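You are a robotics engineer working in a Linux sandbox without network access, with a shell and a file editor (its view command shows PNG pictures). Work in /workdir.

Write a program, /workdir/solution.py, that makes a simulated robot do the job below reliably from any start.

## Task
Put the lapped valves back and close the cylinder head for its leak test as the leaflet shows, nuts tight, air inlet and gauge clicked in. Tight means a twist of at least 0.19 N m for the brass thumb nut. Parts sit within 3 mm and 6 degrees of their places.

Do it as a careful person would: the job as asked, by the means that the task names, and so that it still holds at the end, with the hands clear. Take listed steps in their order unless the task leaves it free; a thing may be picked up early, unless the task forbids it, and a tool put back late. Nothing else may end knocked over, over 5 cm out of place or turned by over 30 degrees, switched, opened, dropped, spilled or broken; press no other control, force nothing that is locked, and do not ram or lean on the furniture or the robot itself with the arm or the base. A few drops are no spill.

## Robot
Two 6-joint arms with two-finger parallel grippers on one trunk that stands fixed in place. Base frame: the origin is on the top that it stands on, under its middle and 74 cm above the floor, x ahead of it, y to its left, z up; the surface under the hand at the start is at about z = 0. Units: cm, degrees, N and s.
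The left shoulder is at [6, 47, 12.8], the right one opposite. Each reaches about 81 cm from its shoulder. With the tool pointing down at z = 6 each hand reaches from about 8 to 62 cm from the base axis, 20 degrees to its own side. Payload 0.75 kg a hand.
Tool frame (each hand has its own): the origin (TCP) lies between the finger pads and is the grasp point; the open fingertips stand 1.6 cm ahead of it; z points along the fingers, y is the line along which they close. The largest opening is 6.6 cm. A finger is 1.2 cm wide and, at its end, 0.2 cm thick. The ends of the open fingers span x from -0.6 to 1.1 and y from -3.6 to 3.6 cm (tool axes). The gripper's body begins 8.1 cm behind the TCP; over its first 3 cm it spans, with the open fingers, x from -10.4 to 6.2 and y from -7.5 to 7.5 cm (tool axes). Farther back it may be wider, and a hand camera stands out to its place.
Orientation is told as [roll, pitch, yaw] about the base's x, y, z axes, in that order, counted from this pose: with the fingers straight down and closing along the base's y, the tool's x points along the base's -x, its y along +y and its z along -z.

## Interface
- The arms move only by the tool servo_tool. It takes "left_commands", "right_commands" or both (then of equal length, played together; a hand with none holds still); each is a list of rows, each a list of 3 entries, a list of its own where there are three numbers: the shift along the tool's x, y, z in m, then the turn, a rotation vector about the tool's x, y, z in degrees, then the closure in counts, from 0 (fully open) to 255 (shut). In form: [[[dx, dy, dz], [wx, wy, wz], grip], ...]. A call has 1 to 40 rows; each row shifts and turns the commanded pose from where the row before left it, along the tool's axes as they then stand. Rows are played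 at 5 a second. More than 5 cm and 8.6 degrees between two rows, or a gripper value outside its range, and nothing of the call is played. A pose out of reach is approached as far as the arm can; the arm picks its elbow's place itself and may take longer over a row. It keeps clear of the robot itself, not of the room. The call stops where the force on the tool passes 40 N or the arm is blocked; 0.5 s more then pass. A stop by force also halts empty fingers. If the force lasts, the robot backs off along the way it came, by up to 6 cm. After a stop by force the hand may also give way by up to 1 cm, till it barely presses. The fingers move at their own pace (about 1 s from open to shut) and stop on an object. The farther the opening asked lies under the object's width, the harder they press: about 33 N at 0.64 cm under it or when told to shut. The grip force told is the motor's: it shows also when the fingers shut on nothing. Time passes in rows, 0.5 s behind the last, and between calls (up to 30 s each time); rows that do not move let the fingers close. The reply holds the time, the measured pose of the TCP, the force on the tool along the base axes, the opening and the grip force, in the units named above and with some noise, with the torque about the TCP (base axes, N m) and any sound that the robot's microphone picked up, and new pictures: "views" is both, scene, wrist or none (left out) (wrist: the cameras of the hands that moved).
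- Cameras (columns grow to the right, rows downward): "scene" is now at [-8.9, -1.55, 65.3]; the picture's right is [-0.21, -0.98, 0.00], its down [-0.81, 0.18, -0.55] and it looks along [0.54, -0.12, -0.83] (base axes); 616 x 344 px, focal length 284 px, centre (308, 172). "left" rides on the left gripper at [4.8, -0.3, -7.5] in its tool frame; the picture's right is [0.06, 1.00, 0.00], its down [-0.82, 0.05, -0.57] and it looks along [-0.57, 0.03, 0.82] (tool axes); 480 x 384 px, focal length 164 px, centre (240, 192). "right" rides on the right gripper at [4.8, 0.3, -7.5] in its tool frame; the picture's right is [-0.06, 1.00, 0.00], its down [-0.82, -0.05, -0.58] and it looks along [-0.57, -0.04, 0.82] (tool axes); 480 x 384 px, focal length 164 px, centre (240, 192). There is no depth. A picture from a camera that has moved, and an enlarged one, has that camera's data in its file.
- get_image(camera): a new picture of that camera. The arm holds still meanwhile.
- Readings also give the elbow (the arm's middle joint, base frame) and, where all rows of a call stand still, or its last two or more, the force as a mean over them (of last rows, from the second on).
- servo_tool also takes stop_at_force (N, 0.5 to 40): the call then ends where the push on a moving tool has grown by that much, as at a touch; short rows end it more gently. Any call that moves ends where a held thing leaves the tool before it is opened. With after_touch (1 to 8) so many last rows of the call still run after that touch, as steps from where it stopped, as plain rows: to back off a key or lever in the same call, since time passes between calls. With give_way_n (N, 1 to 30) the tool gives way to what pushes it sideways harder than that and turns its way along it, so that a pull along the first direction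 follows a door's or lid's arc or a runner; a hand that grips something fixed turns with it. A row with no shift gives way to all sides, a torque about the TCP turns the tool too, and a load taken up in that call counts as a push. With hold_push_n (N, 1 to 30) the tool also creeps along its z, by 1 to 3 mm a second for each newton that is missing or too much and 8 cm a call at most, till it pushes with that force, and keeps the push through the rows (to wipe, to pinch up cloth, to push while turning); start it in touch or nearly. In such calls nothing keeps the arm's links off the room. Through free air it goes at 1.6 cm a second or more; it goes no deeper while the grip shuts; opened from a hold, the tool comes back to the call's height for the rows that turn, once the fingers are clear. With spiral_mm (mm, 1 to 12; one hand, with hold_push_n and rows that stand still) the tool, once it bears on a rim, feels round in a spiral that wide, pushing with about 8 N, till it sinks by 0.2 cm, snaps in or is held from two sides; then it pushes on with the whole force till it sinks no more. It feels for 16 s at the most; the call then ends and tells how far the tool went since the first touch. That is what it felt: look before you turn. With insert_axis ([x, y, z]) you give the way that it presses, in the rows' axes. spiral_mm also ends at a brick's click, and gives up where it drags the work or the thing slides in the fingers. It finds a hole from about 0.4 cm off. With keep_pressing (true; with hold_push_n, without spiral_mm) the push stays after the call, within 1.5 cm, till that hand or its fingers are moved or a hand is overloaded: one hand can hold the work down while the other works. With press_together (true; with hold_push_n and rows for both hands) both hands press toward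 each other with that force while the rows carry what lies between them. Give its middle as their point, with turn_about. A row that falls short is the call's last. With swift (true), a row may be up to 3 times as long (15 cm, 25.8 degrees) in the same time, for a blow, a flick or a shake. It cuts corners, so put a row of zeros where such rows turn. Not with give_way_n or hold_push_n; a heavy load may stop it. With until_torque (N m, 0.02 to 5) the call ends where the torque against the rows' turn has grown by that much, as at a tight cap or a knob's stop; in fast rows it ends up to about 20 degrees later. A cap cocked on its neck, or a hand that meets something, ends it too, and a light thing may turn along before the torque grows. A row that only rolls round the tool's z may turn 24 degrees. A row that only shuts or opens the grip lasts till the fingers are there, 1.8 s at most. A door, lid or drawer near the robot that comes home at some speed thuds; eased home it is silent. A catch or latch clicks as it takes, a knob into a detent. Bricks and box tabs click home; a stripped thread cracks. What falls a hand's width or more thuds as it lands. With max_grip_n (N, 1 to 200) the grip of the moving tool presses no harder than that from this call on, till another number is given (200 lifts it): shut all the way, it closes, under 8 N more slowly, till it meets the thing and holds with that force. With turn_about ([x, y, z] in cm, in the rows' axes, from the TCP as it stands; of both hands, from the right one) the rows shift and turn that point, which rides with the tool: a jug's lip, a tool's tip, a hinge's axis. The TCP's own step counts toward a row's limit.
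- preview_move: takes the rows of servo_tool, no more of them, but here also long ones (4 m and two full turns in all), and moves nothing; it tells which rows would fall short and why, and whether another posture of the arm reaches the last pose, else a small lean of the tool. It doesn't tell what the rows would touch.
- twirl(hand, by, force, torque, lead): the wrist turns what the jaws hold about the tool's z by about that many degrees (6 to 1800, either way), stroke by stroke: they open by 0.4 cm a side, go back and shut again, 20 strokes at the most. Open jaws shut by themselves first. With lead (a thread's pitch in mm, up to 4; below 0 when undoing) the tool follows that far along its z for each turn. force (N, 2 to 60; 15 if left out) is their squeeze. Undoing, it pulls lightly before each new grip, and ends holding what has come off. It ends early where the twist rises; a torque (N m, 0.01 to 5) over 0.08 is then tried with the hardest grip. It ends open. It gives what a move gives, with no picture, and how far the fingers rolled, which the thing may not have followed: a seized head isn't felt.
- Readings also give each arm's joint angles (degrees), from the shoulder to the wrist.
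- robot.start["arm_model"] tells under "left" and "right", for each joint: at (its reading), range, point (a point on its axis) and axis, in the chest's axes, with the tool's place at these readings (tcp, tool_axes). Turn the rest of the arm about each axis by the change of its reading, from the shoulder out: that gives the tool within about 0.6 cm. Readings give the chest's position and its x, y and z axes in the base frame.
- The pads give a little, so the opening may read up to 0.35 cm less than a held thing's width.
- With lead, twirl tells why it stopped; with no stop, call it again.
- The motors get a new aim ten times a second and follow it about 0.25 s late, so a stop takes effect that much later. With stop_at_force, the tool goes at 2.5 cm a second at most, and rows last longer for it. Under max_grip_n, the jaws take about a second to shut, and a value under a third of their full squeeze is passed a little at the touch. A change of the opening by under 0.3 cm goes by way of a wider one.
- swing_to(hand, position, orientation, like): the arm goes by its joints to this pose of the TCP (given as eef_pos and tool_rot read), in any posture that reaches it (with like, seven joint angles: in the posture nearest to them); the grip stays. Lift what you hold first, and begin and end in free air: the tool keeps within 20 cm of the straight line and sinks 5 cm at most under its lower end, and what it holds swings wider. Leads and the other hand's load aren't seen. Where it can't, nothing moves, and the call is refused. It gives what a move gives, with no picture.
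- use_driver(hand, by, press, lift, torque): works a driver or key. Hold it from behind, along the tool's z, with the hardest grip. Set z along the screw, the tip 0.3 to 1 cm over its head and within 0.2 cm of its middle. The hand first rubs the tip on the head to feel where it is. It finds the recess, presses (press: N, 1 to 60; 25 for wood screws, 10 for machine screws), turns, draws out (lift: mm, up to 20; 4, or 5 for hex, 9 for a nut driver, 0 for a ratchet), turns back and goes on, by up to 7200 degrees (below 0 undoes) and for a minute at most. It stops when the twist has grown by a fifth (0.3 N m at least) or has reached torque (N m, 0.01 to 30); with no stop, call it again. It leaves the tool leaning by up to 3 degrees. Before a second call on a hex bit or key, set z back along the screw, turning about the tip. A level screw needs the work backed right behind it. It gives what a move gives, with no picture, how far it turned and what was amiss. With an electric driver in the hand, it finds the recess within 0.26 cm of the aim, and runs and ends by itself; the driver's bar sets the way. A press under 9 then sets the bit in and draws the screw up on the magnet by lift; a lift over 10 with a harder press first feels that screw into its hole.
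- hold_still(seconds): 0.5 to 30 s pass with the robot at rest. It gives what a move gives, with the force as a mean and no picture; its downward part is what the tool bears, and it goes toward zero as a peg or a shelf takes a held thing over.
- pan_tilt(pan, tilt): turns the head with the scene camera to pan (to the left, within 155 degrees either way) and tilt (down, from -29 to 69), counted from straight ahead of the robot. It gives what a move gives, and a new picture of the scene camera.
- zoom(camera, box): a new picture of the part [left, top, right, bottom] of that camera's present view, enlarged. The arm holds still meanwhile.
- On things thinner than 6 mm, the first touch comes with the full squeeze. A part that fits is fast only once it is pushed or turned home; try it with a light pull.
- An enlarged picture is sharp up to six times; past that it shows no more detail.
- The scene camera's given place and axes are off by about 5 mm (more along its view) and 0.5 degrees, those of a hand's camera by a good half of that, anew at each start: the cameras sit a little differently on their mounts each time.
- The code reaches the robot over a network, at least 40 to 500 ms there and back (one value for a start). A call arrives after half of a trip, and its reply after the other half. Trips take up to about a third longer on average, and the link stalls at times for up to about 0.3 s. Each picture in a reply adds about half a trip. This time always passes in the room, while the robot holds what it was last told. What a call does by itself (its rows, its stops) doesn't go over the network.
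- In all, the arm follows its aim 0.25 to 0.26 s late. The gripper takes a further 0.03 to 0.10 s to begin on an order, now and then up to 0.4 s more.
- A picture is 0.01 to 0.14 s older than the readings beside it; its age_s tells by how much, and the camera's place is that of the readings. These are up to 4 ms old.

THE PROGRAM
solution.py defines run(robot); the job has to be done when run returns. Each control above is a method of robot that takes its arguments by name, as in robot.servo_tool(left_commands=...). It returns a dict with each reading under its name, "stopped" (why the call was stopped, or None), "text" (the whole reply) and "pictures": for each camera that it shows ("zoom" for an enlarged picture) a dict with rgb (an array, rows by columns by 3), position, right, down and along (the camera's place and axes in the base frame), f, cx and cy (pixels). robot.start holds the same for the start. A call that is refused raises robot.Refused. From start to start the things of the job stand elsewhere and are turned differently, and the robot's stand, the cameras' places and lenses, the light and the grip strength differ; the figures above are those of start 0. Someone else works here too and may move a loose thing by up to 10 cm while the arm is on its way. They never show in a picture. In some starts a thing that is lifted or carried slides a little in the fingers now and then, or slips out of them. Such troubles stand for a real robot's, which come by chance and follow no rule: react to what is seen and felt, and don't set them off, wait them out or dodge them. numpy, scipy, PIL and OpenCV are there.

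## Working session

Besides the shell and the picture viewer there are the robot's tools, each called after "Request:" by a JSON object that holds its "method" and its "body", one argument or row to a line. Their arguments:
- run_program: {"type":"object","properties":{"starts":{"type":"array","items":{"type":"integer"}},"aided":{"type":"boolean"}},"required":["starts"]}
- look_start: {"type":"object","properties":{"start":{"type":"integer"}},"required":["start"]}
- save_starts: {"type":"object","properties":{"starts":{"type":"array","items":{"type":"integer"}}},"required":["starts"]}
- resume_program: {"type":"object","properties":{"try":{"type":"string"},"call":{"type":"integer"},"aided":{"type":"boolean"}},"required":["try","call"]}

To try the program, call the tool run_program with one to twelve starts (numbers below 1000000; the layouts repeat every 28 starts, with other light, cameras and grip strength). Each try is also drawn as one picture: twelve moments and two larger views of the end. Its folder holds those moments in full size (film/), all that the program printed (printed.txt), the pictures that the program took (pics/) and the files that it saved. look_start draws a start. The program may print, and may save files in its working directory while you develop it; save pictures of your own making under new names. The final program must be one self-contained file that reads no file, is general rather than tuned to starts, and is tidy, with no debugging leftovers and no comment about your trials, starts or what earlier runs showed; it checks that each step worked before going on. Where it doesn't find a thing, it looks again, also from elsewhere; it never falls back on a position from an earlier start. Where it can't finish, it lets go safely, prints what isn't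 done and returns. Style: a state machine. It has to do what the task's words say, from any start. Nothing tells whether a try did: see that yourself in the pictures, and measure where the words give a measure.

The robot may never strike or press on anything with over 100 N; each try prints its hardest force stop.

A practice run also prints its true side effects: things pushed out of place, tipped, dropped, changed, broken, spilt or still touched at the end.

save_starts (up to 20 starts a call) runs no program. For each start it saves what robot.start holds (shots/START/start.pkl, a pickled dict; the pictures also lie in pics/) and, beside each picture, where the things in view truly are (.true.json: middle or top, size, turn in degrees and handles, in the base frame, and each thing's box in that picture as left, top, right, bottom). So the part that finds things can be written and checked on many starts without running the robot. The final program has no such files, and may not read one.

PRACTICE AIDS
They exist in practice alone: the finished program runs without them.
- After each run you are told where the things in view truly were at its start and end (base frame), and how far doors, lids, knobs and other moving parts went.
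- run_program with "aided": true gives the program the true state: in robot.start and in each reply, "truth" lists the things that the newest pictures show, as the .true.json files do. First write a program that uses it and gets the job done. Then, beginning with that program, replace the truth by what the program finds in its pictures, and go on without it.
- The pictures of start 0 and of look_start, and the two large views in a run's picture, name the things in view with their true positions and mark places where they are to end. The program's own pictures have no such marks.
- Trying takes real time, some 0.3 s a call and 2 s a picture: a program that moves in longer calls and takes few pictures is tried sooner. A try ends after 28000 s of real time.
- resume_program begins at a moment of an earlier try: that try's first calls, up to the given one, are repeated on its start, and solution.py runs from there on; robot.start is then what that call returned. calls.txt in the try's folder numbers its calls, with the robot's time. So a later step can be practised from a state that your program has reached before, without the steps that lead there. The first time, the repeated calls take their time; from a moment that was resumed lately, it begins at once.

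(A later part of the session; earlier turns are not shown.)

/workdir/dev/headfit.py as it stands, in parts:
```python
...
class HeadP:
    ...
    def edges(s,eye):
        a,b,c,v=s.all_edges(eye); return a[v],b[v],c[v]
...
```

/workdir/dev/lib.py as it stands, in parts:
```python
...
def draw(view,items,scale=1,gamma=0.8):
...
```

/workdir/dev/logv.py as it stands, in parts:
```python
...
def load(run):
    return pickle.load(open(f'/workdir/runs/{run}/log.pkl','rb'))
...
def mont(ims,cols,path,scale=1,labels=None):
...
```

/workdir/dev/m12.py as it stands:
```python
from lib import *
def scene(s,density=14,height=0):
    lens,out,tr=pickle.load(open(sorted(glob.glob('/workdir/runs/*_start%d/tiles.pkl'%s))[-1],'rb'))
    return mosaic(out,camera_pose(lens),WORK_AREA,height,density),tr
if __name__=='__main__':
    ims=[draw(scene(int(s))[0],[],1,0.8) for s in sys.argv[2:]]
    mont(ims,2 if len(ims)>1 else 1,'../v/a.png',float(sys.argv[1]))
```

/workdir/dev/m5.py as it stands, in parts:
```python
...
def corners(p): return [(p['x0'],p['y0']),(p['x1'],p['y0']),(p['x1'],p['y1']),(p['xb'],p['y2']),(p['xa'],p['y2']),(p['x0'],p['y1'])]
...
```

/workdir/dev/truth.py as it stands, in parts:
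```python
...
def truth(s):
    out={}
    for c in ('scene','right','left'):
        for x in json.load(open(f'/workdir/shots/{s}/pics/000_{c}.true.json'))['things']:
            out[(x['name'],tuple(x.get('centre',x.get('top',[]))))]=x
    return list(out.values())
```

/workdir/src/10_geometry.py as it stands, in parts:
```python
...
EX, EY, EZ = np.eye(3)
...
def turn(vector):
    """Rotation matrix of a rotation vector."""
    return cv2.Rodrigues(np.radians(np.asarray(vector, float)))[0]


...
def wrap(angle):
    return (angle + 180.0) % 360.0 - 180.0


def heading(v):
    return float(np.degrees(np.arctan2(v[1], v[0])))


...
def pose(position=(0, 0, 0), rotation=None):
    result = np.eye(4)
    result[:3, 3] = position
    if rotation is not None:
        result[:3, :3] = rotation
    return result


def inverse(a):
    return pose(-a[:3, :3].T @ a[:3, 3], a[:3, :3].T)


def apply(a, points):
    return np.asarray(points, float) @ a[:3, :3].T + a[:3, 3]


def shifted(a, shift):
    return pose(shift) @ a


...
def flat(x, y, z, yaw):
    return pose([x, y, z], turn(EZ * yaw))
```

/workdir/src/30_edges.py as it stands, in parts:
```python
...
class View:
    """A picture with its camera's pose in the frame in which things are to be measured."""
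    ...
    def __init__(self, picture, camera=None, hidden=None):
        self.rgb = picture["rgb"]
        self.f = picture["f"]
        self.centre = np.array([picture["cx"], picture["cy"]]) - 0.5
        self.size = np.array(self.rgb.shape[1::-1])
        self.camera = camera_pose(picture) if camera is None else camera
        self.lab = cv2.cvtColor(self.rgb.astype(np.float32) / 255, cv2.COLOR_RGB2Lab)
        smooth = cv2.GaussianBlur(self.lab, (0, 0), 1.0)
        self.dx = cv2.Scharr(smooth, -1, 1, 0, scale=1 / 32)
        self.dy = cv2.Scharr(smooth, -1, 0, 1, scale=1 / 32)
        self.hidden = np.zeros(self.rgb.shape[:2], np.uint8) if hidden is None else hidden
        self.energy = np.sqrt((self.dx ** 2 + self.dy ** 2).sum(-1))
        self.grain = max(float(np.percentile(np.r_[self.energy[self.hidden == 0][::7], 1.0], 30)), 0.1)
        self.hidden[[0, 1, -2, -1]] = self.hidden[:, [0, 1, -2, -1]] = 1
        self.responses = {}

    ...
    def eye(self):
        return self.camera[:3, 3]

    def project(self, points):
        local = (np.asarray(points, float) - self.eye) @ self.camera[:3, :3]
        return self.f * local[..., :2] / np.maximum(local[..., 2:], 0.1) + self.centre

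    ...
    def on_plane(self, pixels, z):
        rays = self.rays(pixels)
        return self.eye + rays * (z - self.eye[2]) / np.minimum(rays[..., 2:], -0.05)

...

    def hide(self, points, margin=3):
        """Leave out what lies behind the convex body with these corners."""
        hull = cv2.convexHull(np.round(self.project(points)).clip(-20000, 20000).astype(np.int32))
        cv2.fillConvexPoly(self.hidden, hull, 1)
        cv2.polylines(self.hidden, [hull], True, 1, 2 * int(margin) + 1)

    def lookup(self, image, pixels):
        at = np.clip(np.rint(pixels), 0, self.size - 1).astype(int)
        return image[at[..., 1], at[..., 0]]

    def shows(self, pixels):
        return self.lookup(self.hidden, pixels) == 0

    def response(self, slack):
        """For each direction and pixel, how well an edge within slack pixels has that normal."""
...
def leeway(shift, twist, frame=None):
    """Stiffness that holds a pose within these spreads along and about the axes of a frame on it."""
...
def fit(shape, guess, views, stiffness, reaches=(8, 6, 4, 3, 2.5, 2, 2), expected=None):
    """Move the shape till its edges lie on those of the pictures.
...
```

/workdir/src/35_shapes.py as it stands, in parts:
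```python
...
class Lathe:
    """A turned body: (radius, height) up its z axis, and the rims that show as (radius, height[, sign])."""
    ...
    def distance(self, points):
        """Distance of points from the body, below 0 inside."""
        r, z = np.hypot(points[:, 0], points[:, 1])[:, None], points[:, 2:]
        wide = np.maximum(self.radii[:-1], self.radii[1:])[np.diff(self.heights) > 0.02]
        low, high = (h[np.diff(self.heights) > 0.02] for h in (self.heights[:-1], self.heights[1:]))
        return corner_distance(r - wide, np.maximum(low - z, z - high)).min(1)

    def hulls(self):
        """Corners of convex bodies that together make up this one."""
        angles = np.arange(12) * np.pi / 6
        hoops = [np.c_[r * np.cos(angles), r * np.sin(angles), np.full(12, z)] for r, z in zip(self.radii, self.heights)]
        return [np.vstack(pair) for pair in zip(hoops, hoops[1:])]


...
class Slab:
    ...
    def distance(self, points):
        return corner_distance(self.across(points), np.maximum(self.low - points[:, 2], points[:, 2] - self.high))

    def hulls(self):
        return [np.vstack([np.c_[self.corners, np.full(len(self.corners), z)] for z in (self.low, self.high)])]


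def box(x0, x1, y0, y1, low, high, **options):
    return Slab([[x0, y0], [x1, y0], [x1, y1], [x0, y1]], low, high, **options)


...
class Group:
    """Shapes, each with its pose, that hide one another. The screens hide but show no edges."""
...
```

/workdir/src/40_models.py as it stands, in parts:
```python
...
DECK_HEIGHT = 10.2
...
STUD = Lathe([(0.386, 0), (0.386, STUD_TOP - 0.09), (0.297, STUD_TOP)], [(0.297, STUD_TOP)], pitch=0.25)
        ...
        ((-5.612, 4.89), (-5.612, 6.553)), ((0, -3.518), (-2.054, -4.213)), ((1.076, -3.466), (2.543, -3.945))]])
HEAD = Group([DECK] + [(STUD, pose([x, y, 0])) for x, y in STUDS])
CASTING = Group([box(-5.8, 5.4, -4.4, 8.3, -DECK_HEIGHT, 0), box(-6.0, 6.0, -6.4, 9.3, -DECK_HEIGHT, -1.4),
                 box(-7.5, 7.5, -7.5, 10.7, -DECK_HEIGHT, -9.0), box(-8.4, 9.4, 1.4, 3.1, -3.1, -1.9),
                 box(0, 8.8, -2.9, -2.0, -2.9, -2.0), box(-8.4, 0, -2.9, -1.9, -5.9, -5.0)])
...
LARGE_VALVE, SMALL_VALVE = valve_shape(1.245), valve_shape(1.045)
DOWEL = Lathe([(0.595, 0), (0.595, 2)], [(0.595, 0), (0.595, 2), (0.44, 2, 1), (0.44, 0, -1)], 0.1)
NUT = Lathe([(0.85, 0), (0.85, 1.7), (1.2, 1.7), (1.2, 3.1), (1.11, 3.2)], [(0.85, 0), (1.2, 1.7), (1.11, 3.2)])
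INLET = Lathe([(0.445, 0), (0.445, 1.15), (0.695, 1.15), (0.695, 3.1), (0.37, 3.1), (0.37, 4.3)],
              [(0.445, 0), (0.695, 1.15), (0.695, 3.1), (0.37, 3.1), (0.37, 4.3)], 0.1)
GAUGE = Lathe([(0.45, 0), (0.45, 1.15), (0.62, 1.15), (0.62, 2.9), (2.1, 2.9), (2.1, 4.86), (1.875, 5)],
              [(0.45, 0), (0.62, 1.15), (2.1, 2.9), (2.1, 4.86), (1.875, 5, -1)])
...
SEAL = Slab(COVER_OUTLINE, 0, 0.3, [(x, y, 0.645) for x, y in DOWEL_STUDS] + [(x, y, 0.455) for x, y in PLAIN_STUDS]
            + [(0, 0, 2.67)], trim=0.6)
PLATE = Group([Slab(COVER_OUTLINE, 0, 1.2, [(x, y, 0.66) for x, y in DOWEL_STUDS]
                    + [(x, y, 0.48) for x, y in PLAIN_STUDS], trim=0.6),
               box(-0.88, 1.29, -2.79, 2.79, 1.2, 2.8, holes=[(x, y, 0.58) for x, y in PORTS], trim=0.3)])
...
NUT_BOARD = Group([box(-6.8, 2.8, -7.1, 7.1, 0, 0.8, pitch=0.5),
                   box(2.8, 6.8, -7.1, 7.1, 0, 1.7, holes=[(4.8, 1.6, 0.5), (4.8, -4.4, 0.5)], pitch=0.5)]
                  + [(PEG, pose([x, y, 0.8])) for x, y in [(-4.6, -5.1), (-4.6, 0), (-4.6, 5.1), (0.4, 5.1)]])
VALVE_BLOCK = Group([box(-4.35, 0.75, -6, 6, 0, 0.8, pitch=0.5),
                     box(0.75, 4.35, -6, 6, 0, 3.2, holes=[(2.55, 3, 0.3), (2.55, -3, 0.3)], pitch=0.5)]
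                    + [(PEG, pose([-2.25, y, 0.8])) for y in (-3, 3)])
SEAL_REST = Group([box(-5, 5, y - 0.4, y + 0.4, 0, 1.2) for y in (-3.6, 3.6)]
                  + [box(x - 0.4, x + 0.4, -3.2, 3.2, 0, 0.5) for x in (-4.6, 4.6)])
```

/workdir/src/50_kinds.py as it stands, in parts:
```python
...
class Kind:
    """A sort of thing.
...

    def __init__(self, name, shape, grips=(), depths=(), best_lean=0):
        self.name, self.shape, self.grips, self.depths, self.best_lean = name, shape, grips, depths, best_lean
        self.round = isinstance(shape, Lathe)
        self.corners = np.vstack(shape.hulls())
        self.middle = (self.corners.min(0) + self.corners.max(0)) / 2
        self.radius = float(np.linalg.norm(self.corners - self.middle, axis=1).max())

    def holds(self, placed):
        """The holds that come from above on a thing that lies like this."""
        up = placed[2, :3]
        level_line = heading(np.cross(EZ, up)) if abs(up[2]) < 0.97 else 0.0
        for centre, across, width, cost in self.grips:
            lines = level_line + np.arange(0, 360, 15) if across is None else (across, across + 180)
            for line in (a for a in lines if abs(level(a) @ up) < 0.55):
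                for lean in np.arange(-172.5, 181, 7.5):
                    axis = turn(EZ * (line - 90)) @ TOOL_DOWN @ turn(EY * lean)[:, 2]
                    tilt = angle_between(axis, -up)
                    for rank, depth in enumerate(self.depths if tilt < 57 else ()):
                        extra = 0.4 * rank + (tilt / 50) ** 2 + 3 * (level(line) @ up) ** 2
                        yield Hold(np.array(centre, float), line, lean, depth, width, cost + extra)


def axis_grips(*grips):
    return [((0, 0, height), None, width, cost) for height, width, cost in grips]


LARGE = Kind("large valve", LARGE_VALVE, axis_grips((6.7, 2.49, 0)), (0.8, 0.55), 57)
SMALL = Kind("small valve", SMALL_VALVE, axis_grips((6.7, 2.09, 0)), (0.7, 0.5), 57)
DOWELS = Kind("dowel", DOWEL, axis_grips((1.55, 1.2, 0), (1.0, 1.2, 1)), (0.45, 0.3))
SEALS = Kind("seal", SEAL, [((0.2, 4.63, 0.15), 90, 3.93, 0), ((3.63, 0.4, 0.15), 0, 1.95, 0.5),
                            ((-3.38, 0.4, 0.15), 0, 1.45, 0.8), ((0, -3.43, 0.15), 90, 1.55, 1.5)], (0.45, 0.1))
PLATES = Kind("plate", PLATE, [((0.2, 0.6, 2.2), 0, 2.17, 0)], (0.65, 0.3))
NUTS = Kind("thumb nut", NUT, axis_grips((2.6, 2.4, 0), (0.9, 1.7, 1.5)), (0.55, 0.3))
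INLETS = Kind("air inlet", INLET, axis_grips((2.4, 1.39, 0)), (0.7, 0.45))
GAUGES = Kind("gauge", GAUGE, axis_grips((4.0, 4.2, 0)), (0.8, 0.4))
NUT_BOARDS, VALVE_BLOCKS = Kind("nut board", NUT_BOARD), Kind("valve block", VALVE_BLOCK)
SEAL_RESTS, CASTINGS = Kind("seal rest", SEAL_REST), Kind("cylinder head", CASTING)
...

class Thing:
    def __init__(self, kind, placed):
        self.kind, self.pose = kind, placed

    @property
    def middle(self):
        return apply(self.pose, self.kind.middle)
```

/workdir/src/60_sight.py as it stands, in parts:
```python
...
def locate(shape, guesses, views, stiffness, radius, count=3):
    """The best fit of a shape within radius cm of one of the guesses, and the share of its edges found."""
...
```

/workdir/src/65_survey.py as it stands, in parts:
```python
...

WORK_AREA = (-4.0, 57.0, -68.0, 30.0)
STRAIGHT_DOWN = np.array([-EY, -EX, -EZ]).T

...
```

```bash
cd /workdir; python3 - <<'EOF'
import re
s=open('src/65_survey.py').read()
s=s.replace("WORK_AREA = (-4.0, 57.0, -68.0, 30.0)","WORK_AREA = (-4.0, 61.0, -68.0, 30.0)")
s+='''

def halved(layers):
    """Maps at half the size, each in one piece, with a margin of nothing all round."""
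    small = np.moveaxis(layers[::2, ::2], -1, 0)
    return np.ascontiguousarray(np.pad(small, ((0, 0), (MARGIN, MARGIN), (MARGIN, MARGIN))))


def matches(view, edges, tint, kind, posture, headings):
    """Slide a thing in one posture over a mosaic, patch by patch; the best places as (score, pose)."""
    middle = apply(posture, kind.middle)
    drop = view.eye[2] - middle[2]
    rise = apply(posture, kind.shape.edges(apply(inverse(posture), middle + [-20, 0, 40]))[0])[:, 2].std()
    span = int(np.clip(0.11 * view.f / max(rise, 0.1), 24, 240))
    size, found = np.array(edges.shape[:0:-1]) - 2 * MARGIN, []
    counts = np.ceil(size / span).astype(int)
    half = np.ceil(size / counts / 2).astype(int)
    for cell in itertools.product(*map(range, counts)):
        centre = (2 * np.array(cell) + 1) * half
        (x0, y0), (x1, y1) = centre - half + MARGIN, centre + half + MARGIN
        if (tint[y0:y1, x0:x1] > 0.5).sum() < 4:
            continue
        spot = view.on_plane(2 * centre, middle[2])
        best, which = np.zeros(2 * half[::-1], np.float32), np.zeros(2 * half[::-1], int)
        poses = [flat(*spot[:2], 0, angle) @ shifted(posture, -middle * [1, 1, 0]) for angle in headings]
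        for k, placed in enumerate(poses):
            points, tangents, _ = kind.shape.edges(apply(inverse(placed), view.eye))
            keep = np.linspace(0, len(points) - 1, min(len(points), 64)).astype(int)
            pixels = view.project(apply(placed, points[keep]))
            along = view.project(apply(placed, points[keep] + 0.01 * tangents[keep])) - pixels
            bins = np.rint(np.arctan2(along[:, 0], -along[:, 1]) * View.BINS / np.pi).astype(int) % View.BINS
            score = slid([edges[b] for b in bins], pixels, half)
            score *= 0.2 + slid(itertools.repeat(tint), view.project(apply(placed, kind.inside)), half)
            which[score > best] = k
            np.maximum(best, score, out=best)
        peaks = (best == cv2.dilate(best, np.ones((9, 9)))) & (best > 0.12)
        for y, x in zip(*np.nonzero(peaks)):
            shift = STRAIGHT_DOWN[:, :2] @ ([x, y] - half) * 2 * drop / view.f
            found.append((float(best[y, x]), shifted(poses[which[y, x]], shift)))
    return found


def slid(maps, pixels, half):
    """The mean of the maps at these pixels, for every shift up to half."""
    total = np.zeros(2 * half[::-1], np.float32)
    for layer, (x, y) in zip(maps, np.rint(pixels / 2).astype(int) + MARGIN - half):
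        piece = layer[max(y, 0):y + 2 * half[1], max(x, 0):x + 2 * half[0]]
        if piece.shape == total.shape:
            total += piece
    return total / len(pixels)
'''
s=s.replace("STRAIGHT_DOWN = ","MARGIN = 90\nSTRAIGHT_DOWN = ")
open('src/65_survey.py','w').write(s)
s=open('src/50_kinds.py').read()
s=s.replace('''        self.radius = float(np.linalg.norm(self.corners - self.middle, axis=1).max())
''','''        self.radius = float(np.linalg.norm(self.corners - self.middle, axis=1).max())
        cloud = np.random.default_rng(0).uniform(self.corners.min(0), self.corners.max(0), (3000, 3))
        self.inside = cloud[shape.distance(cloud) < -0.08][:24]
''')
open('src/50_kinds.py','w').write(s)
EOF
cd dev; cat > m14.py <<'EOF'
from m12 import *
K=Kind('deck',HEAD)
out={}
for s in range(28,56):
    t0=time.time()
    v,tr=scene(s,11,DECK_HEIGHT)
    e=halved(v.response(3)); tint=np.ones(e.shape[1:],np.float32)*0.8
    f=sorted(matches(v,e,tint,K,pose([0,0,DECK_HEIGHT]),range(-45,46,5)),key=lambda a:-a[0])
    r=[fit(HEAD,T,[v],leeway((1,1,0.02),(0.05,0.05,5)),(6,4,3,2,2)) for sc,T in f[:3]]
    T,sh=max(r,key=lambda a:a[1]); out[s]=T
    d=apply(T,[[4.3,0.5,0],[-3.5,0.5,0],[0,4.2,0],[2,4.3,0],[-1,7.2,0],[1,7.2,0],[-2,7.2,0]])
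    print(s,['%.2f'%a for a,_ in f[:3]],['%.2f'%b for _,b in r],T[:3,3],'%.1f'%heading(T[:,0]),np.median(v.lookup(v.rgb,v.project(d)),0),'%.1fs'%(time.time()-t0))
pickle.dump(out,open('heads.pkl','wb'))
EOF
python3 m14.py
```

```text
28 ['0.41', '0.19', '0.18'] ['0.59', '0.12', '0.15'] [ 28.81 -15.23  10.2 ] -0.5 [161. 166. 164.] 2.0s
29 ['0.43', '0.19', '0.17'] ['0.72', '0.13', '0.13'] [ 29.27 -14.64  10.2 ] -0.2 [138. 149. 154.] 1.9s
30 ['0.40', '0.17', '0.17'] ['0.67', '0.10', '0.15'] [ 29.04 -20.05  10.2 ] 0.2 [162. 156. 149.] 1.8s
31 ['0.44', '0.22', '0.19'] ['0.65', '0.12', '0.16'] [ 28.54 -34.98  10.2 ] -0.2 [131. 130. 132.] 1.9s
32 ['0.42', '0.19', '0.19'] ['0.79', '0.12', '0.09'] [ 28.5  -25.79  10.2 ] -0.0 [143. 128. 117.] 1.8s
33 ['0.42', '0.20', '0.17'] ['0.78', '0.15', '0.10'] [ 28.32 -15.52  10.2 ] -0.1 [150. 147. 137.] 1.9s
34 ['0.43', '0.41', '0.18'] ['0.75', '0.75', '0.14'] [ 27.44 -14.66  10.2 ] 0.1 [143. 135. 131.] 2.0s
35 ['0.42', '0.21', '0.19'] ['0.74', '0.12', '0.12'] [ 28.08 -15.63  10.2 ] 0.3 [188. 165. 153.] 1.9s
36 ['0.41', '0.27', '0.18'] ['0.75', '0.31', '0.12'] [ 27.64 -10.46  10.2 ] -0.6 [149. 146. 139.] 2.0s
37 ['0.42', '0.21', '0.20'] ['0.77', '0.17', '0.13'] [ 28.21 -15.74  10.2 ] 0.4 [152. 145. 136.] 2.0s
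38 ['0.42', '0.20', '0.20'] ['0.67', '0.13', '0.08'] [ 28.03 -14.31  10.2 ] 0.0 [147. 138. 131.] 1.9s
39 ['0.43', '0.25', '0.18'] ['0.75', '0.31', '0.11'] [ 27.7  -14.95  10.2 ] -0.1 [139. 136. 130.] 1.8s
40 ['0.42', '0.28', '0.21'] ['0.65', '0.65', '0.14'] [ 27.61 -10.3   10.2 ] -0.2 [131. 131. 124.] 1.9s
41 ['0.43', '0.20', '0.18'] ['0.72', '0.16', '0.15'] [29.63 -9.83 10.2 ] -0.2 [162. 152. 142.] 1.9s
42 ['0.41', '0.32', '0.21'] ['0.62', '0.62', '0.12'] [ 27.54 -15.58  10.2 ] -0.4 [170. 158. 149.] 1.9s
43 ['0.39', '0.18', '0.18'] ['0.74', '0.14', '0.17'] [ 28.79 -20.14  10.2 ] -0.0 [155. 155. 153.] 1.9s
44 ['0.42', '0.19', '0.19'] ['0.71', '0.15', '0.13'] [ 28.75 -25.34  10.2 ] -0.2 [139. 134. 122.] 1.9s
45 ['0.39', '0.33', '0.20'] ['0.73', '0.73', '0.14'] [ 28.32 -19.73  10.2 ] 0.3 [143. 155. 156.] 1.9s
46 ['0.41', '0.19', '0.18'] ['0.74', '0.09', '0.16'] [ 27.93 -15.32  10.2 ] 0.6 [199. 195. 183.] 1.9s
47 ['0.41', '0.19', '0.18'] ['0.79', '0.09', '0.15'] [ 28.63 -15.47  10.2 ] 0.0 [147. 151. 160.] 1.8s
48 ['0.42', '0.42', '0.19'] ['0.66', '0.65', '0.15'] [ 27.29 -15.78  10.2 ] 0.0 [174. 167. 154.] 1.9s
49 ['0.43', '0.20', '0.18'] ['0.76', '0.51', '0.15'] [ 27.83 -14.8   10.2 ] 0.4 [186. 174. 161.] 1.9s
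50 ['0.43', '0.19', '0.17'] ['0.75', '0.16', '0.12'] [ 27.94 -15.28  10.2 ] 0.4 [171. 162. 156.] 1.9s
51 ['0.41', '0.19', '0.19'] ['0.66', '0.15', '0.12'] [ 28.22 -15.41  10.2 ] 0.2 [167. 157. 148.] 1.9s
52 ['0.43', '0.17', '0.17'] ['0.67', '0.11', '0.14'] [ 29.08 -16.05  10.2 ] -0.1 [141. 135. 120.] 1.8s
53 ['0.43', '0.19', '0.18'] ['0.76', '0.13', '0.14'] [ 28.81 -14.98  10.2 ] -0.5 [169. 158. 147.] 1.8s
54 ['0.43', '0.18', '0.18'] ['0.71', '0.13', '0.14'] [ 28.44 -16.21  10.2 ] -0.4 [138. 126. 113.] 1.8s
55 ['0.42', '0.19', '0.19'] ['0.67', '0.12', '0.20'] [ 27.86 -14.85  10.2 ] 0.3 [176. 180. 181.] 1.9s
```

```bash
cd /workdir/dev; cat > m15.py <<'EOF'
from m12 import *
import collections
heads=pickle.load(open('heads.pkl','rb'))
KINDS={'large lapped valve':LARGE,'small lapped valve':SMALL,'hollow dowel':DOWELS,'red rubber seal':SEALS,'blue test plate':PLATES,'brass thumb nut':NUTS,'yellow air inlet':INLETS,'pressure gauge':GAUGES,'nut board':NUT_BOARDS,'valve block':VALVE_BLOCKS,'seal rest':SEAL_RESTS}
DP=[[4.3,0.5,0],[-3.5,0.5,0],[0,4.2,0],[2,4.3,0],[-1,7.2,0],[1,7.2,0],[-2,7.2,0]]
st=collections.defaultdict(list)
def alltruth(s):
    v,tr=scene(s,2); d={}
    for x in tr+truth(s%28): d[x['name'],tuple(x['centre'])]=x
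    return list(d.values())
if __name__=='__main__':
  for s in range(28,56):
    v,_=scene(s); tr=alltruth(s); H=heads[s]
    white=np.median(v.lookup(v.rgb,v.project(apply(H,DP))),0)
    hsv=cv2.cvtColor(cv2.GaussianBlur(v.rgb/white.astype(np.float32),(0,0),1).astype(np.float32),cv2.COLOR_RGB2HSV)
    off=np.r_[H[:2,3]-[28.3,round((H[1,3]+15.2)/5)*5-15.2],0]
    cnt=collections.Counter(x['name'] for x in tr if x['name'] in KINDS)
    if sum(n for k,n in cnt.items() if k not in('nut board','valve block','seal rest'))!=12: print(s,cnt)
    for x in tr:
        k=KINDS.get(x['name'])
        if k is None or x['tilt']>5: continue
        R=turn(EZ*(x['yaw']+90)); T=pose(np.array(x['centre'])+off-R@k.middle,R)
        T,sh=locate(k.shape,[T],[v],leeway((1,1,.05),(.5,.5,3)),1.0)
        if sh>0.45: st[k.name].append(v.lookup(hsv,v.project(apply(T,k.inside))))
    for n,p in dict(table=[8,-3,0],table2=[14,18,0],kraft=[49,-22+H[1,3]+15,0],green=[40,24+H[1,3]+15,0],blue=[47,-50+H[1,3]+15,0]).items(): st[n].append(v.lookup(hsv,v.project(np.array([p]))))
  for k,a in st.items():
    a=np.vstack(a); a[:,0]=wrap(a[:,0]-60)+60; print('%-12s %3d'%(k,len(st[k])),*[np.percentile(a[:,i],[5,25,50,75,95]) for i in range(3)])
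EOF
python3 m15.py
```

```text
29 Counter({'brass thumb nut': 4, 'hollow dowel': 3, 'blue test plate': 2, 'yellow air inlet': 2, 'pressure gauge': 2, 'large lapped valve': 1, 'small lapped valve': 1, 'red rubber seal': 1, 'nut board': 1})
31 Counter({'brass thumb nut': 3, 'hollow dowel': 2, 'red rubber seal': 2, 'blue test plate': 2, 'large lapped valve': 1, 'small lapped valve': 1, 'yellow air inlet': 1, 'pressure gauge': 1, 'nut board': 1, 'valve block': 1, 'seal rest': 1})
35 Counter({'brass thumb nut': 5, 'blue test plate': 2, 'hollow dowel': 2, 'large lapped valve': 1, 'small lapped valve': 1, 'red rubber seal': 1, 'yellow air inlet': 1, 'pressure gauge': 1, 'valve block': 1, 'seal rest': 1, 'nut board': 1})
39 Counter({'brass thumb nut': 4, 'large lapped valve': 2, 'hollow dowel': 2, 'red rubber seal': 2, 'seal rest': 2, 'small lapped valve': 1, 'blue test plate': 1, 'yellow air inlet': 1, 'pressure gauge': 1, 'valve block': 1, 'nut board': 1})
40 Counter({'brass thumb nut': 6, 'hollow dowel': 3, 'red rubber seal': 2, 'large lapped valve': 1, 'small lapped valve': 1, 'blue test plate': 1, 'yellow air inlet': 1, 'pressure gauge': 1, 'nut board': 1, 'valve block': 1, 'seal rest': 1})
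41 Counter({'brass thumb nut': 4, 'large lapped valve': 2, 'hollow dowel': 2, 'blue test plate': 2, 'valve block': 2, 'small lapped valve': 1, 'red rubber seal': 1, 'yellow air inlet': 1, 'pressure gauge': 1, 'seal rest': 1, 'nut board': 1})
43 Counter({'brass thumb nut': 5, 'hollow dowel': 2, 'large lapped valve': 1, 'small lapped valve': 1, 'red rubber seal': 1, 'blue test plate': 1, 'yellow air inlet': 1, 'pressure gauge': 1, 'nut board': 1})
45 Counter({'brass thumb nut': 5, 'small lapped valve': 2, 'hollow dowel': 2, 'red rubber seal': 2, 'blue test plate': 2, 'large lapped valve': 1, 'yellow air inlet': 1, 'pressure gauge': 1, 'nut board': 1})
47 Counter({'brass thumb nut': 5, 'hollow dowel': 3, 'small lapped valve': 2, 'pressure gauge': 2, 'large lapped valve': 1, 'red rubber seal': 1, 'blue test plate': 1, 'yellow air inlet': 1, 'nut board': 1})
49 Counter({'brass thumb nut': 4, 'hollow dowel': 3, 'blue test plate': 2, 'large lapped valve': 1, 'small lapped valve': 1, 'red rubber seal': 1, 'yellow air inlet': 1, 'pressure gauge': 1, 'valve block': 1, 'seal rest': 1, 'nut board': 1})
52 Counter({'brass thumb nut': 4, 'hollow dowel': 3, 'red rubber seal': 2, 'large lapped valve': 1, 'small lapped valve': 1, 'blue test plate': 1, 'yellow air inlet': 1, 'pressure gauge': 1, 'nut board': 1})
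53 Counter({'brass thumb nut': 4, 'hollow dowel': 2, 'blue test plate': 2, 'yellow air inlet': 2, 'pressure gauge': 2, 'large lapped valve': 1, 'small lapped valve': 1, 'red rubber seal': 1, 'nut board': 1})
54 Counter({'brass thumb nut': 4, 'small lapped valve': 2, 'hollow dowel': 2, 'valve block': 2, 'large lapped valve': 1, 'red rubber seal': 1, 'blue test plate': 1, 'yellow air inlet': 1, 'pressure gauge': 1})
dowel         57 [23.82 30.96 32.61 34.79 53.15] [0.02 0.07 0.17 0.28 0.35] [0.29 0.48 0.61 0.75 1.03]
seal          33 [8.6  9.02 9.3  9.55 9.96] [0.68 0.69 0.71 0.72 0.73] [1.24 1.27 1.29 1.32 1.41]
plate         35 [ 37.25  40.5  216.58 217.32 218.64] [0.15 0.56 0.61 0.65 0.72] [0.3  0.65 0.81 0.88 0.95]
thumb nut    111 [33.68 34.96 38.38 39.68 40.95] [0.61 0.64 0.68 0.78 0.84] [0.43 0.59 0.74 0.96 1.28]
air inlet     26 [34.7  39.65 42.11 43.48 45.36] [0.41 0.76 0.85 0.9  0.94] [0.63 0.76 0.91 1.08 1.32]
gauge         24 [ -1.15  33.65  44.13 202.48 218.36] [0.01 0.04 0.07 0.13 0.51] [0.18 0.36 1.51 1.68 1.81]
nut board     23 [33.46 34.74 35.7  36.57 37.47] [0.42 0.43 0.44 0.45 0.52] [0.65 1.05 1.14 1.24 1.35]
table         28 [30.07 30.73 31.59 33.08 34.15] [0.22 0.25 0.27 0.28 0.29] [0.67 0.72 0.74 0.75 0.79]
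table2        28 [31.77 32.75 33.82 34.34 36.52] [0.25 0.29 0.3  0.31 0.37] [0.46 0.66 0.94 1.01 1.04]
kraft         28 [ 32.93  33.24  34.3   36.35 216.98] [0.22 0.43 0.44 0.45 0.62] [0.77 0.93 0.98 1.01 1.22]
green         28 [35.94 46.87 82.94 85.66 87.57] [0.14 0.14 0.15 0.17 0.42] [0.74 0.78 0.81 0.93 1.5 ]
blue          28 [196.06 197.92 199.6  201.37 204.44] [0.14 0.15 0.17 0.18 0.19] [0.58 0.59 0.6  0.62 0.64]
valve block   17 [33.09 35.05 36.08 37.12 39.27] [0.38 0.42 0.43 0.45 0.55] [0.57 1.15 1.31 1.36 1.46]
```

```bash
cd /workdir; python3 - <<'EOF'
s=open('src/40_models.py').read()
i=s.index('SEAL_REST =')
s=s[:i]+'''ROLLER_BOARD = Group([box(-11.9, 11.9, -6.6, 6.6, 0, 0.6, pitch=0.5)]
                     + [box(x - 1, x + 1, y - 0.75, y + 0.75, 0.6, 2.6, pitch=1.5) for x in (-9, 0, 9) for y in (-4.4, 0, 4.4)])
BULB = Lathe([(0.85, 0), (0.85, 3.6), (0.4, 4.4)], [(0.4, 4.4)], 0.6)
BULB_BOARD = Group([box(-7.7, 3.7, -4.8, 4.8, 0, 0.8, pitch=0.4), box(3.7, 7.7, -4.8, 4.8, 0, 1.7, pitch=0.4)],
                   [(BULB, pose([x, y, 0.8])) for x in (-5.5, 0) for y in (-2.5, 2.5)]
                   + [(BULB, pose([5.7, y, -1.5])) for y in (-2.5, 2.5)])
'''
s=s.replace('''HEAD = Group(''','''BARE_DECK = [(4.3, 0.5, 0), (-3.5, 0.5, 0), (0, 4.2, 0), (2, 4.3, 0), (-2, 7.2, 0), (-1, 7.2, 0), (1, 7.2, 0)]
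HEAD = Group(''')
open('src/40_models.py','w').write(s)
s=open('src/50_kinds.py').read()
s=s.replace('''    def __init__(self, name, shape, grips=(), depths=(), best_lean=0):
        self.name, self.shape, self.grips, self.depths, self.best_lean = name, shape, grips, depths, best_lean
''','''    def __init__(self, name, shape, tint=None, tilts=(0,), count=1, grips=(), depths=(), best_lean=0):
        self.name, self.shape, self.tint, self.tilts, self.count = name, shape, tint, tilts, count
        self.grips, self.depths, self.best_lean = grips, depths, best_lean
''')
s=s.replace('''    def holds(self, placed):''','''    def lying(self, tilt):
        """Its pose on the bench at this tilt, with its middle over the origin."""
        rotation = turn(EY * tilt)
        lowest = (self.corners @ rotation.T)[:, 2].min()
        return pose(-(rotation @ self.middle) * [1, 1, 0] - EZ * lowest, rotation)

    def holds(self, placed):''')
i=s.index('LARGE = Kind'); j=s.index('class Thing')
s=s[:i]+'''STEEL, PLAIN, WOOD = (0, 180, -1, 0.3), (0, 180, -1, 0.2), (36, 10, 0.33, 0.6)
BRASS, YELLOW, RED, BLUE = (38, 11, 0.54, 2), (43, 10, 0.66, 2), (9, 13, 0.5, 2), (217, 18, 0.38, 2)

LARGE = Kind("large valve", LARGE_VALVE, STEEL, (81.5, 180), 1, axis_grips((6.7, 2.49, 0)), (0.8, 0.55), 57)
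SMALL = Kind("small valve", SMALL_VALVE, STEEL, (83, 180), 1, axis_grips((6.7, 2.09, 0)), (0.7, 0.5), 57)
DOWELS = Kind("dowel", DOWEL, STEEL, (0, 90), 2, axis_grips((1.55, 1.2, 0), (1.0, 1.2, 1)), (0.45, 0.3))
SEALS = Kind("seal", SEAL, RED, (0,), 1, [((0.2, 4.63, 0.15), 90, 3.93, 0), ((3.63, 0.4, 0.15), 0, 1.95, 0.5),
                                          ((-3.38, 0.4, 0.15), 0, 1.45, 0.8), ((0, -3.43, 0.15), 90, 1.55, 1.5)], (0.45, 0.1))
PLATES = Kind("plate", PLATE, BLUE, (0,), 1, [((0.2, 0.6, 2.2), 0, 2.17, 0)], (0.65, 0.3))
NUTS = Kind("thumb nut", NUT, BRASS, (0, 90, 180), 4, axis_grips((2.6, 2.4, 0), (0.9, 1.7, 1.5)), (0.55, 0.3))
INLETS = Kind("air inlet", INLET, YELLOW, (0, 90), 1, axis_grips((2.4, 1.39, 0)), (0.7, 0.45))
GAUGES = Kind("gauge", GAUGE, PLAIN, (0, 60, 90, 180), 1, axis_grips((4.0, 4.2, 0)), (0.8, 0.4))
PARTS = [LARGE, SMALL, DOWELS, SEALS, PLATES, NUTS, INLETS, GAUGES]
BOARDS = [Kind("nut board", NUT_BOARD, WOOD), Kind("valve block", VALVE_BLOCK, WOOD),
          Kind("roller board", ROLLER_BOARD, WOOD), Kind("bulb board", BULB_BOARD, WOOD)]
DECKS, CASTINGS, STUDS_KIND = Kind("deck", HEAD), Kind("cylinder head", CASTING), Kind("stud", STUD)


'''+s[j:]
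s=s.replace('''    def __init__(self, kind, placed):
        self.kind, self.pose = kind, placed
''','''    def __init__(self, kind, placed, merit=1.0):
        self.kind, self.pose, self.merit = kind, placed, merit
''')
open('src/50_kinds.py','w').write(s)
EOF
cat > src/70_find.py <<'EOF'
# --------------------------------------------------------------------------------------------
# Finding things
# --------------------------------------------------------------------------------------------


def resting(thing, slide, lift=0.08, tip=1.5, swing=8):
    """Stiffness for a thing that may slide and swing on the bench."""
    return leeway((slide, slide, lift), (tip, tip, swing), pose(thing.kind.middle, thing.pose[:3, :3].T))


def tint_map(view, white, tint):
    """How well each pixel has this tint: (hue, its spread, least and most saturation)."""
    if tint not in view.tints:
        rgb = cv2.GaussianBlur((view.rgb / white).astype(np.float32), (0, 0), 1.0)
        hue, saturation, _ = cv2.split(cv2.cvtColor(rgb, cv2.COLOR_RGB2HSV))
        slack = np.minimum.reduce([(tint[1] + 3 - np.abs(wrap(hue - tint[0]))) / 6 if tint[1] < 180 else hue * 0 + 1,
                                   (saturation - tint[2]) / 0.12 + 0.5, (tint[3] - saturation) / 0.12 + 0.5])
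        view.tints[tint] = (np.clip(slack, 0, 1) * (view.hidden == 0)).astype(np.float32)
    return view.tints[tint]


def candidates(view, white, kind):
    """Things of a kind that a mosaic may show, each with its merit."""
    big = kind.radius > 5
    edges = halved(view.response(4 if big else 2))
    tint = halved(cv2.dilate(tint_map(view, white, kind.tint), np.ones((3, 3)))[..., None])[0]
    found = []
    for tilt in kind.tilts:
        step = np.degrees((0.85 if big else 0.55) / kind.radius)
        headings = [0] if kind.round and tilt in (0, 180) else np.arange(0, 360, step) if kind.grips else np.arange(-45, 45, step)
        found += sorted(matches(view, edges, tint, kind, kind.lying(tilt), headings), key=lambda m: -m[0])[:2 * kind.count + 4]
    things = []
    for score, placed in found:
        thing = Thing(kind, placed)
        tip = 0.3 if abs(placed[2, 2]) > 0.99 else 6
        thing.pose, share = fit(kind.shape, placed, [view], resting(thing, 0.6, 1.0 if kind is SEALS else 0.3, tip), (5, 3, 3, 2, 2))
        inside = view.project(apply(thing.pose, kind.inside))
        shown = view.shows(inside)
        colour = view.lookup(tint_map(view, white, kind.tint), inside[shown]).mean() if shown.any() else 0
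        thing.merit = share * min(1, 0.3 + colour) * min(1, shown.mean() / 0.75)
        thing.info = score, share, colour, shown.mean()
        things.append(thing)
    return things


def detect(view, white, kinds, least=0.3):
    """The things of these kinds that a mosaic shows; no two of them share their pixels."""
    taken, things = np.zeros_like(view.hidden), []
    for thing in sorted((t for kind in kinds for t in candidates(view, white, kind)), key=lambda t: -t.merit):
        inside = view.project(apply(thing.pose, thing.kind.inside))
        if thing.merit > least and view.lookup(taken, inside).mean() < 0.4:
            things.append(thing)
            for hull in thing.kind.shape.hulls():
                view.cover(taken, apply(thing.pose, hull), 2)
    return things
EOF
python3 - <<'EOF'
s=open('/workdir/src/30_edges.py').read()
s=s.replace('''    def hide(self, points, margin=3):
        """Leave out what lies behind the convex body with these corners."""
        hull = cv2.convexHull(np.round(self.project(points)).clip(-20000, 20000).astype(np.int32))
        cv2.fillConvexPoly(self.hidden, hull, 1)
        cv2.polylines(self.hidden, [hull], True, 1, 2 * int(margin) + 1)
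''','''    def cover(self, mask, points, margin):
        """Mark in a mask what lies behind the convex body with these corners."""
        hull = cv2.convexHull(np.round(self.project(points)).clip(-20000, 20000).astype(np.int32))
        cv2.fillConvexPoly(mask, hull, 1)
        cv2.polylines(mask, [hull], True, 1, 2 * int(margin) + 1)

    def hide(self, points, margin=3):
        self.cover(self.hidden, points, margin)
''').replace("self.responses = {}","self.responses, self.tints = {}, {}")
open('/workdir/src/30_edges.py','w').write(s)
EOF
cd dev; cat > m16.py <<'EOF'
from m12 import *
heads=pickle.load(open('heads.pkl','rb'))
ims=[]
for s in map(int,sys.argv[1:]):
    v,_=scene(s); H=heads[s]
    white=np.median(v.lookup(v.rgb,v.project(apply(H,BARE_DECK))),0)
    t0=time.time(); b=detect(v,white,BOARDS,0.15)
    print(s,[(t.kind.name,t.middle,'%.2f'%t.merit) for t in b],time.time()-t0)
    m=draw(v,[(t.kind.shape,t.pose) for t in b[:4]]+[(CASTING,H)],1)
    for hull in CASTING.hulls(): cv2.polylines(m,[cv2.convexHull(v.project(apply(H,hull)).astype(np.int32))],True,(255,0,0),1)
    ims.append(m[150:700])
mont(ims,1,'../v/a.png',1.25)
EOF
python3 m16.py 33 44
```

```text
33 [('valve block', array([25.07,  6.11,  1.33]), '0.77'), ('nut board', array([ 24.62, -37.6 ,   0.47]), '0.67'), ('roller board', array([ 32.19, -53.19,   1.18]), '0.60'), ('bulb board', array([29.67, 23.45,  3.27]), '0.49'), ('roller board', array([39.98,  7.09,  1.29]), '0.34'), ('valve block', array([18.81, -2.02,  1.53]), '0.27')] 4.277941703796387
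44 [('valve block', array([25.13, -3.45,  1.76]), '0.78'), ('nut board', array([ 27.59, -44.77,   0.9 ]), '0.71'), ('roller board', array([ 32.69, -63.19,   1.42]), '0.56'), ('bulb board', array([29.89, 14.31,  3.41]), '0.49'), ('roller board', array([32.8 , -2.24,  1.31]), '0.36')] 4.093625545501709
```

View /workdir/v/a.png

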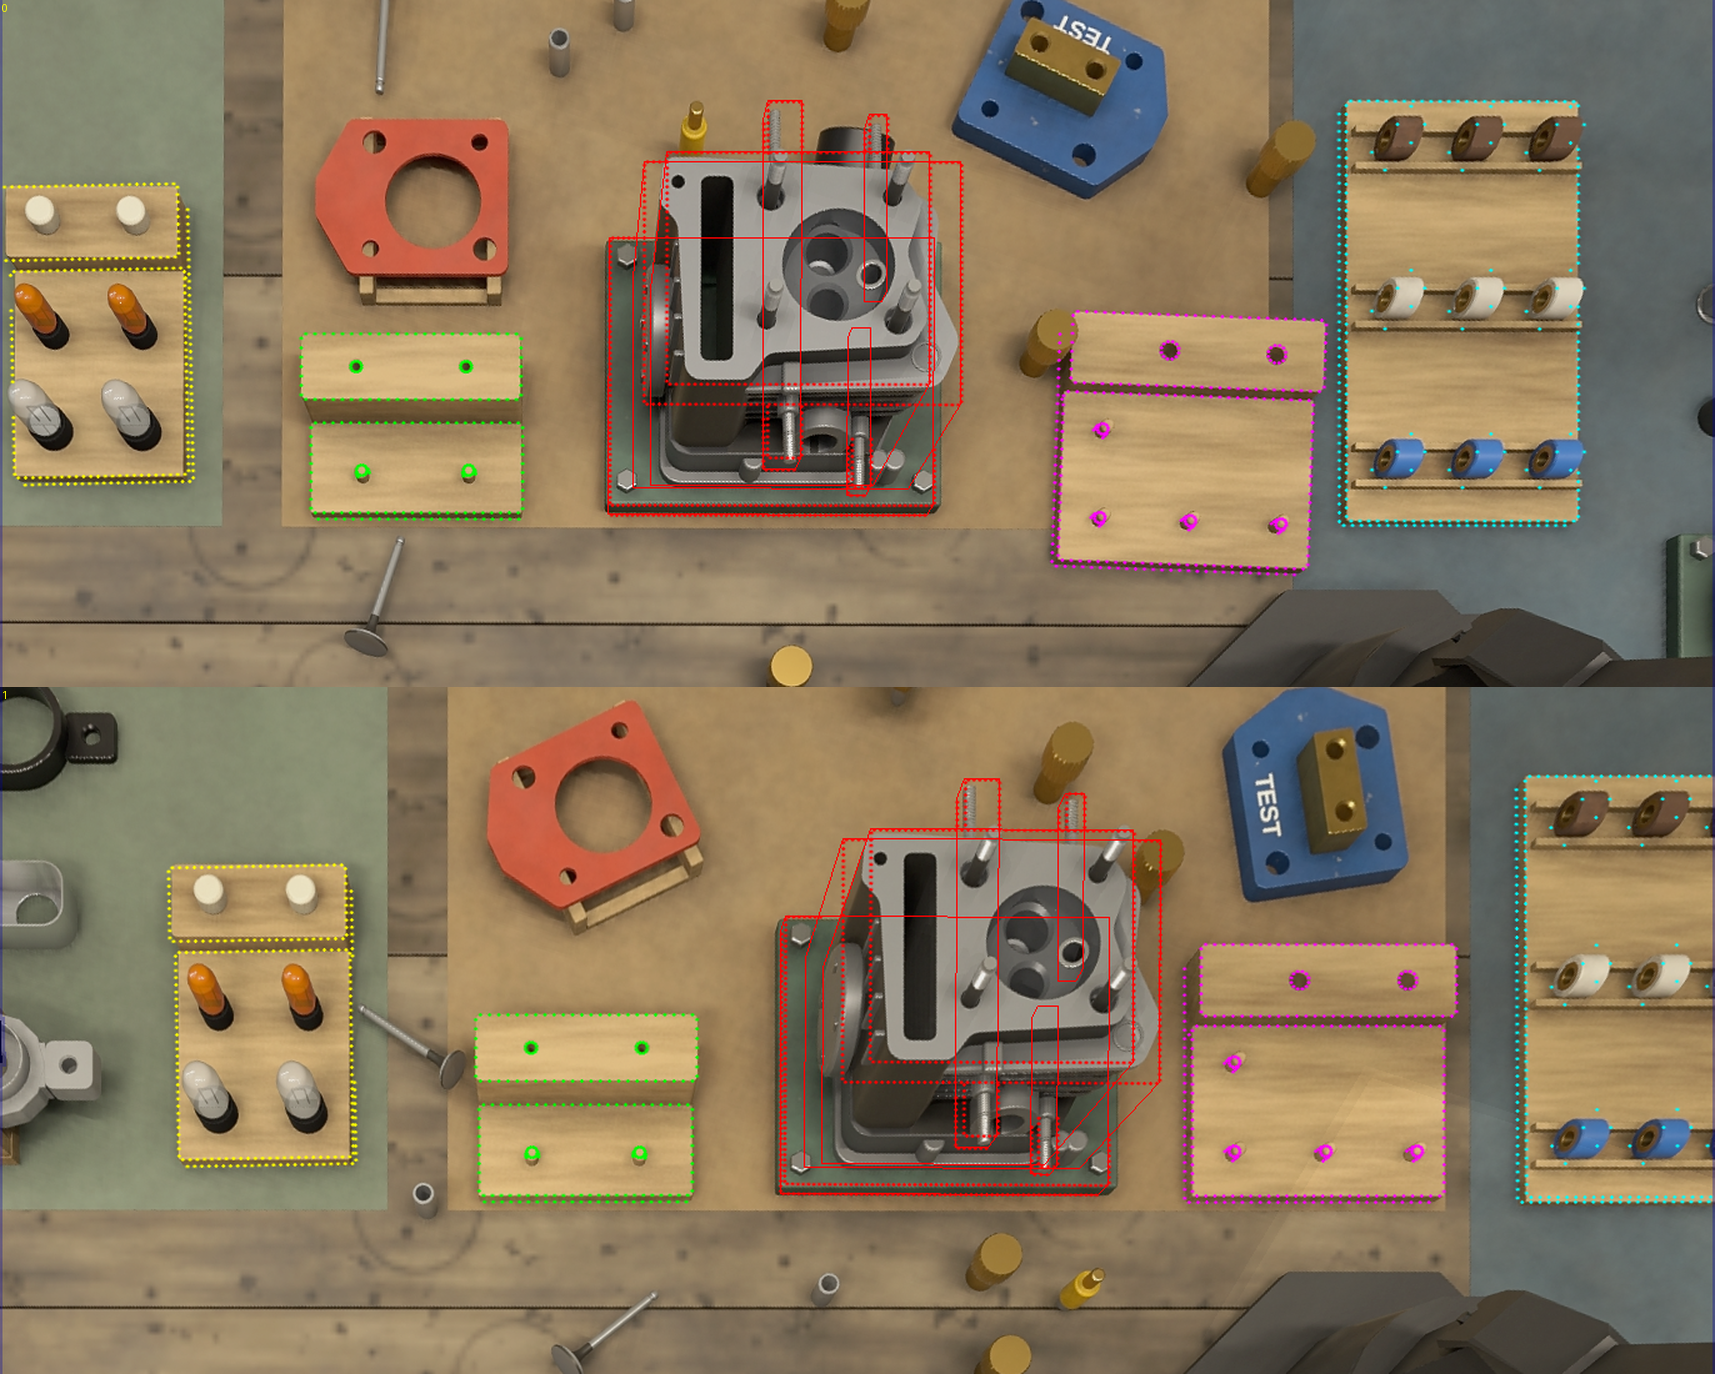

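```bash
cd /workdir/dev; cat > m17.py <<'EOF'
from m12 import *
heads=pickle.load(open('heads.pkl','rb'))
def make(p): return Group([box(-p['L'], p['m'], -p['W'], p['W'], 0, p['h'], pitch=0.4), box(p['m'], p['L'], -p['W'], p['W'], 0, p['H'], pitch=0.4)],
                   [(BULB, pose([x, y, 0.8])) for x in (-5.5, 0) for y in (-2.5, 2.5)])
P=dict(L=7.9,m=3.9,W=4.9,h=0.6,H=1.7); obs=[]
for s,y in ((44,14.5),(31,4.5),(32,14.5),(43,19.5),(45,19.5),(30,19.5)):
    v,_=scene(s); T=pose([heads[s][0,3]+2.1,y+heads[s][1,3]-(y-39.7),0])
    T,sh=locate(make(P),[T],[v],leeway((2,2,.02),(.05,.05,3)),2.0); print(T[:3,3],sh); obs.append((v,T))
def sc(P): return np.mean([fit(make(P),T,[v],leeway((2,2,.02),(.05,.05,3)),(4,3,2))[1] for v,T in obs])
for it in range(2):
  for k in P:
    P[k]=max([P[k]+d for d in (-.3,-.15,-.07,0,.07,.15,.3)],key=lambda x:sc({**P,k:x}))
  print(P,sc(P))
EOF
python3 m17.py
```

```text
[30.87 14.81  0.  ] 0.7133283884751391
[31.03  4.21  0.  ] 0.5637341007231926
[30.65 14.02 -0.  ] 0.6843271661858944
[30.75 19.91  0.  ] 0.646239656256954
[30.13 20.55  0.  ] 0.7134096774439763
[31.24 19.54 -0.  ] 0.5040380512495101
{'L': 7.9, 'm': 3.83, 'W': 4.83, 'h': 0.53, 'H': 1.63} 0.7308651886615783
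{'L': 7.83, 'm': 3.83, 'W': 4.83, 'h': 0.46, 'H': 1.63} 0.7644376544972511
```

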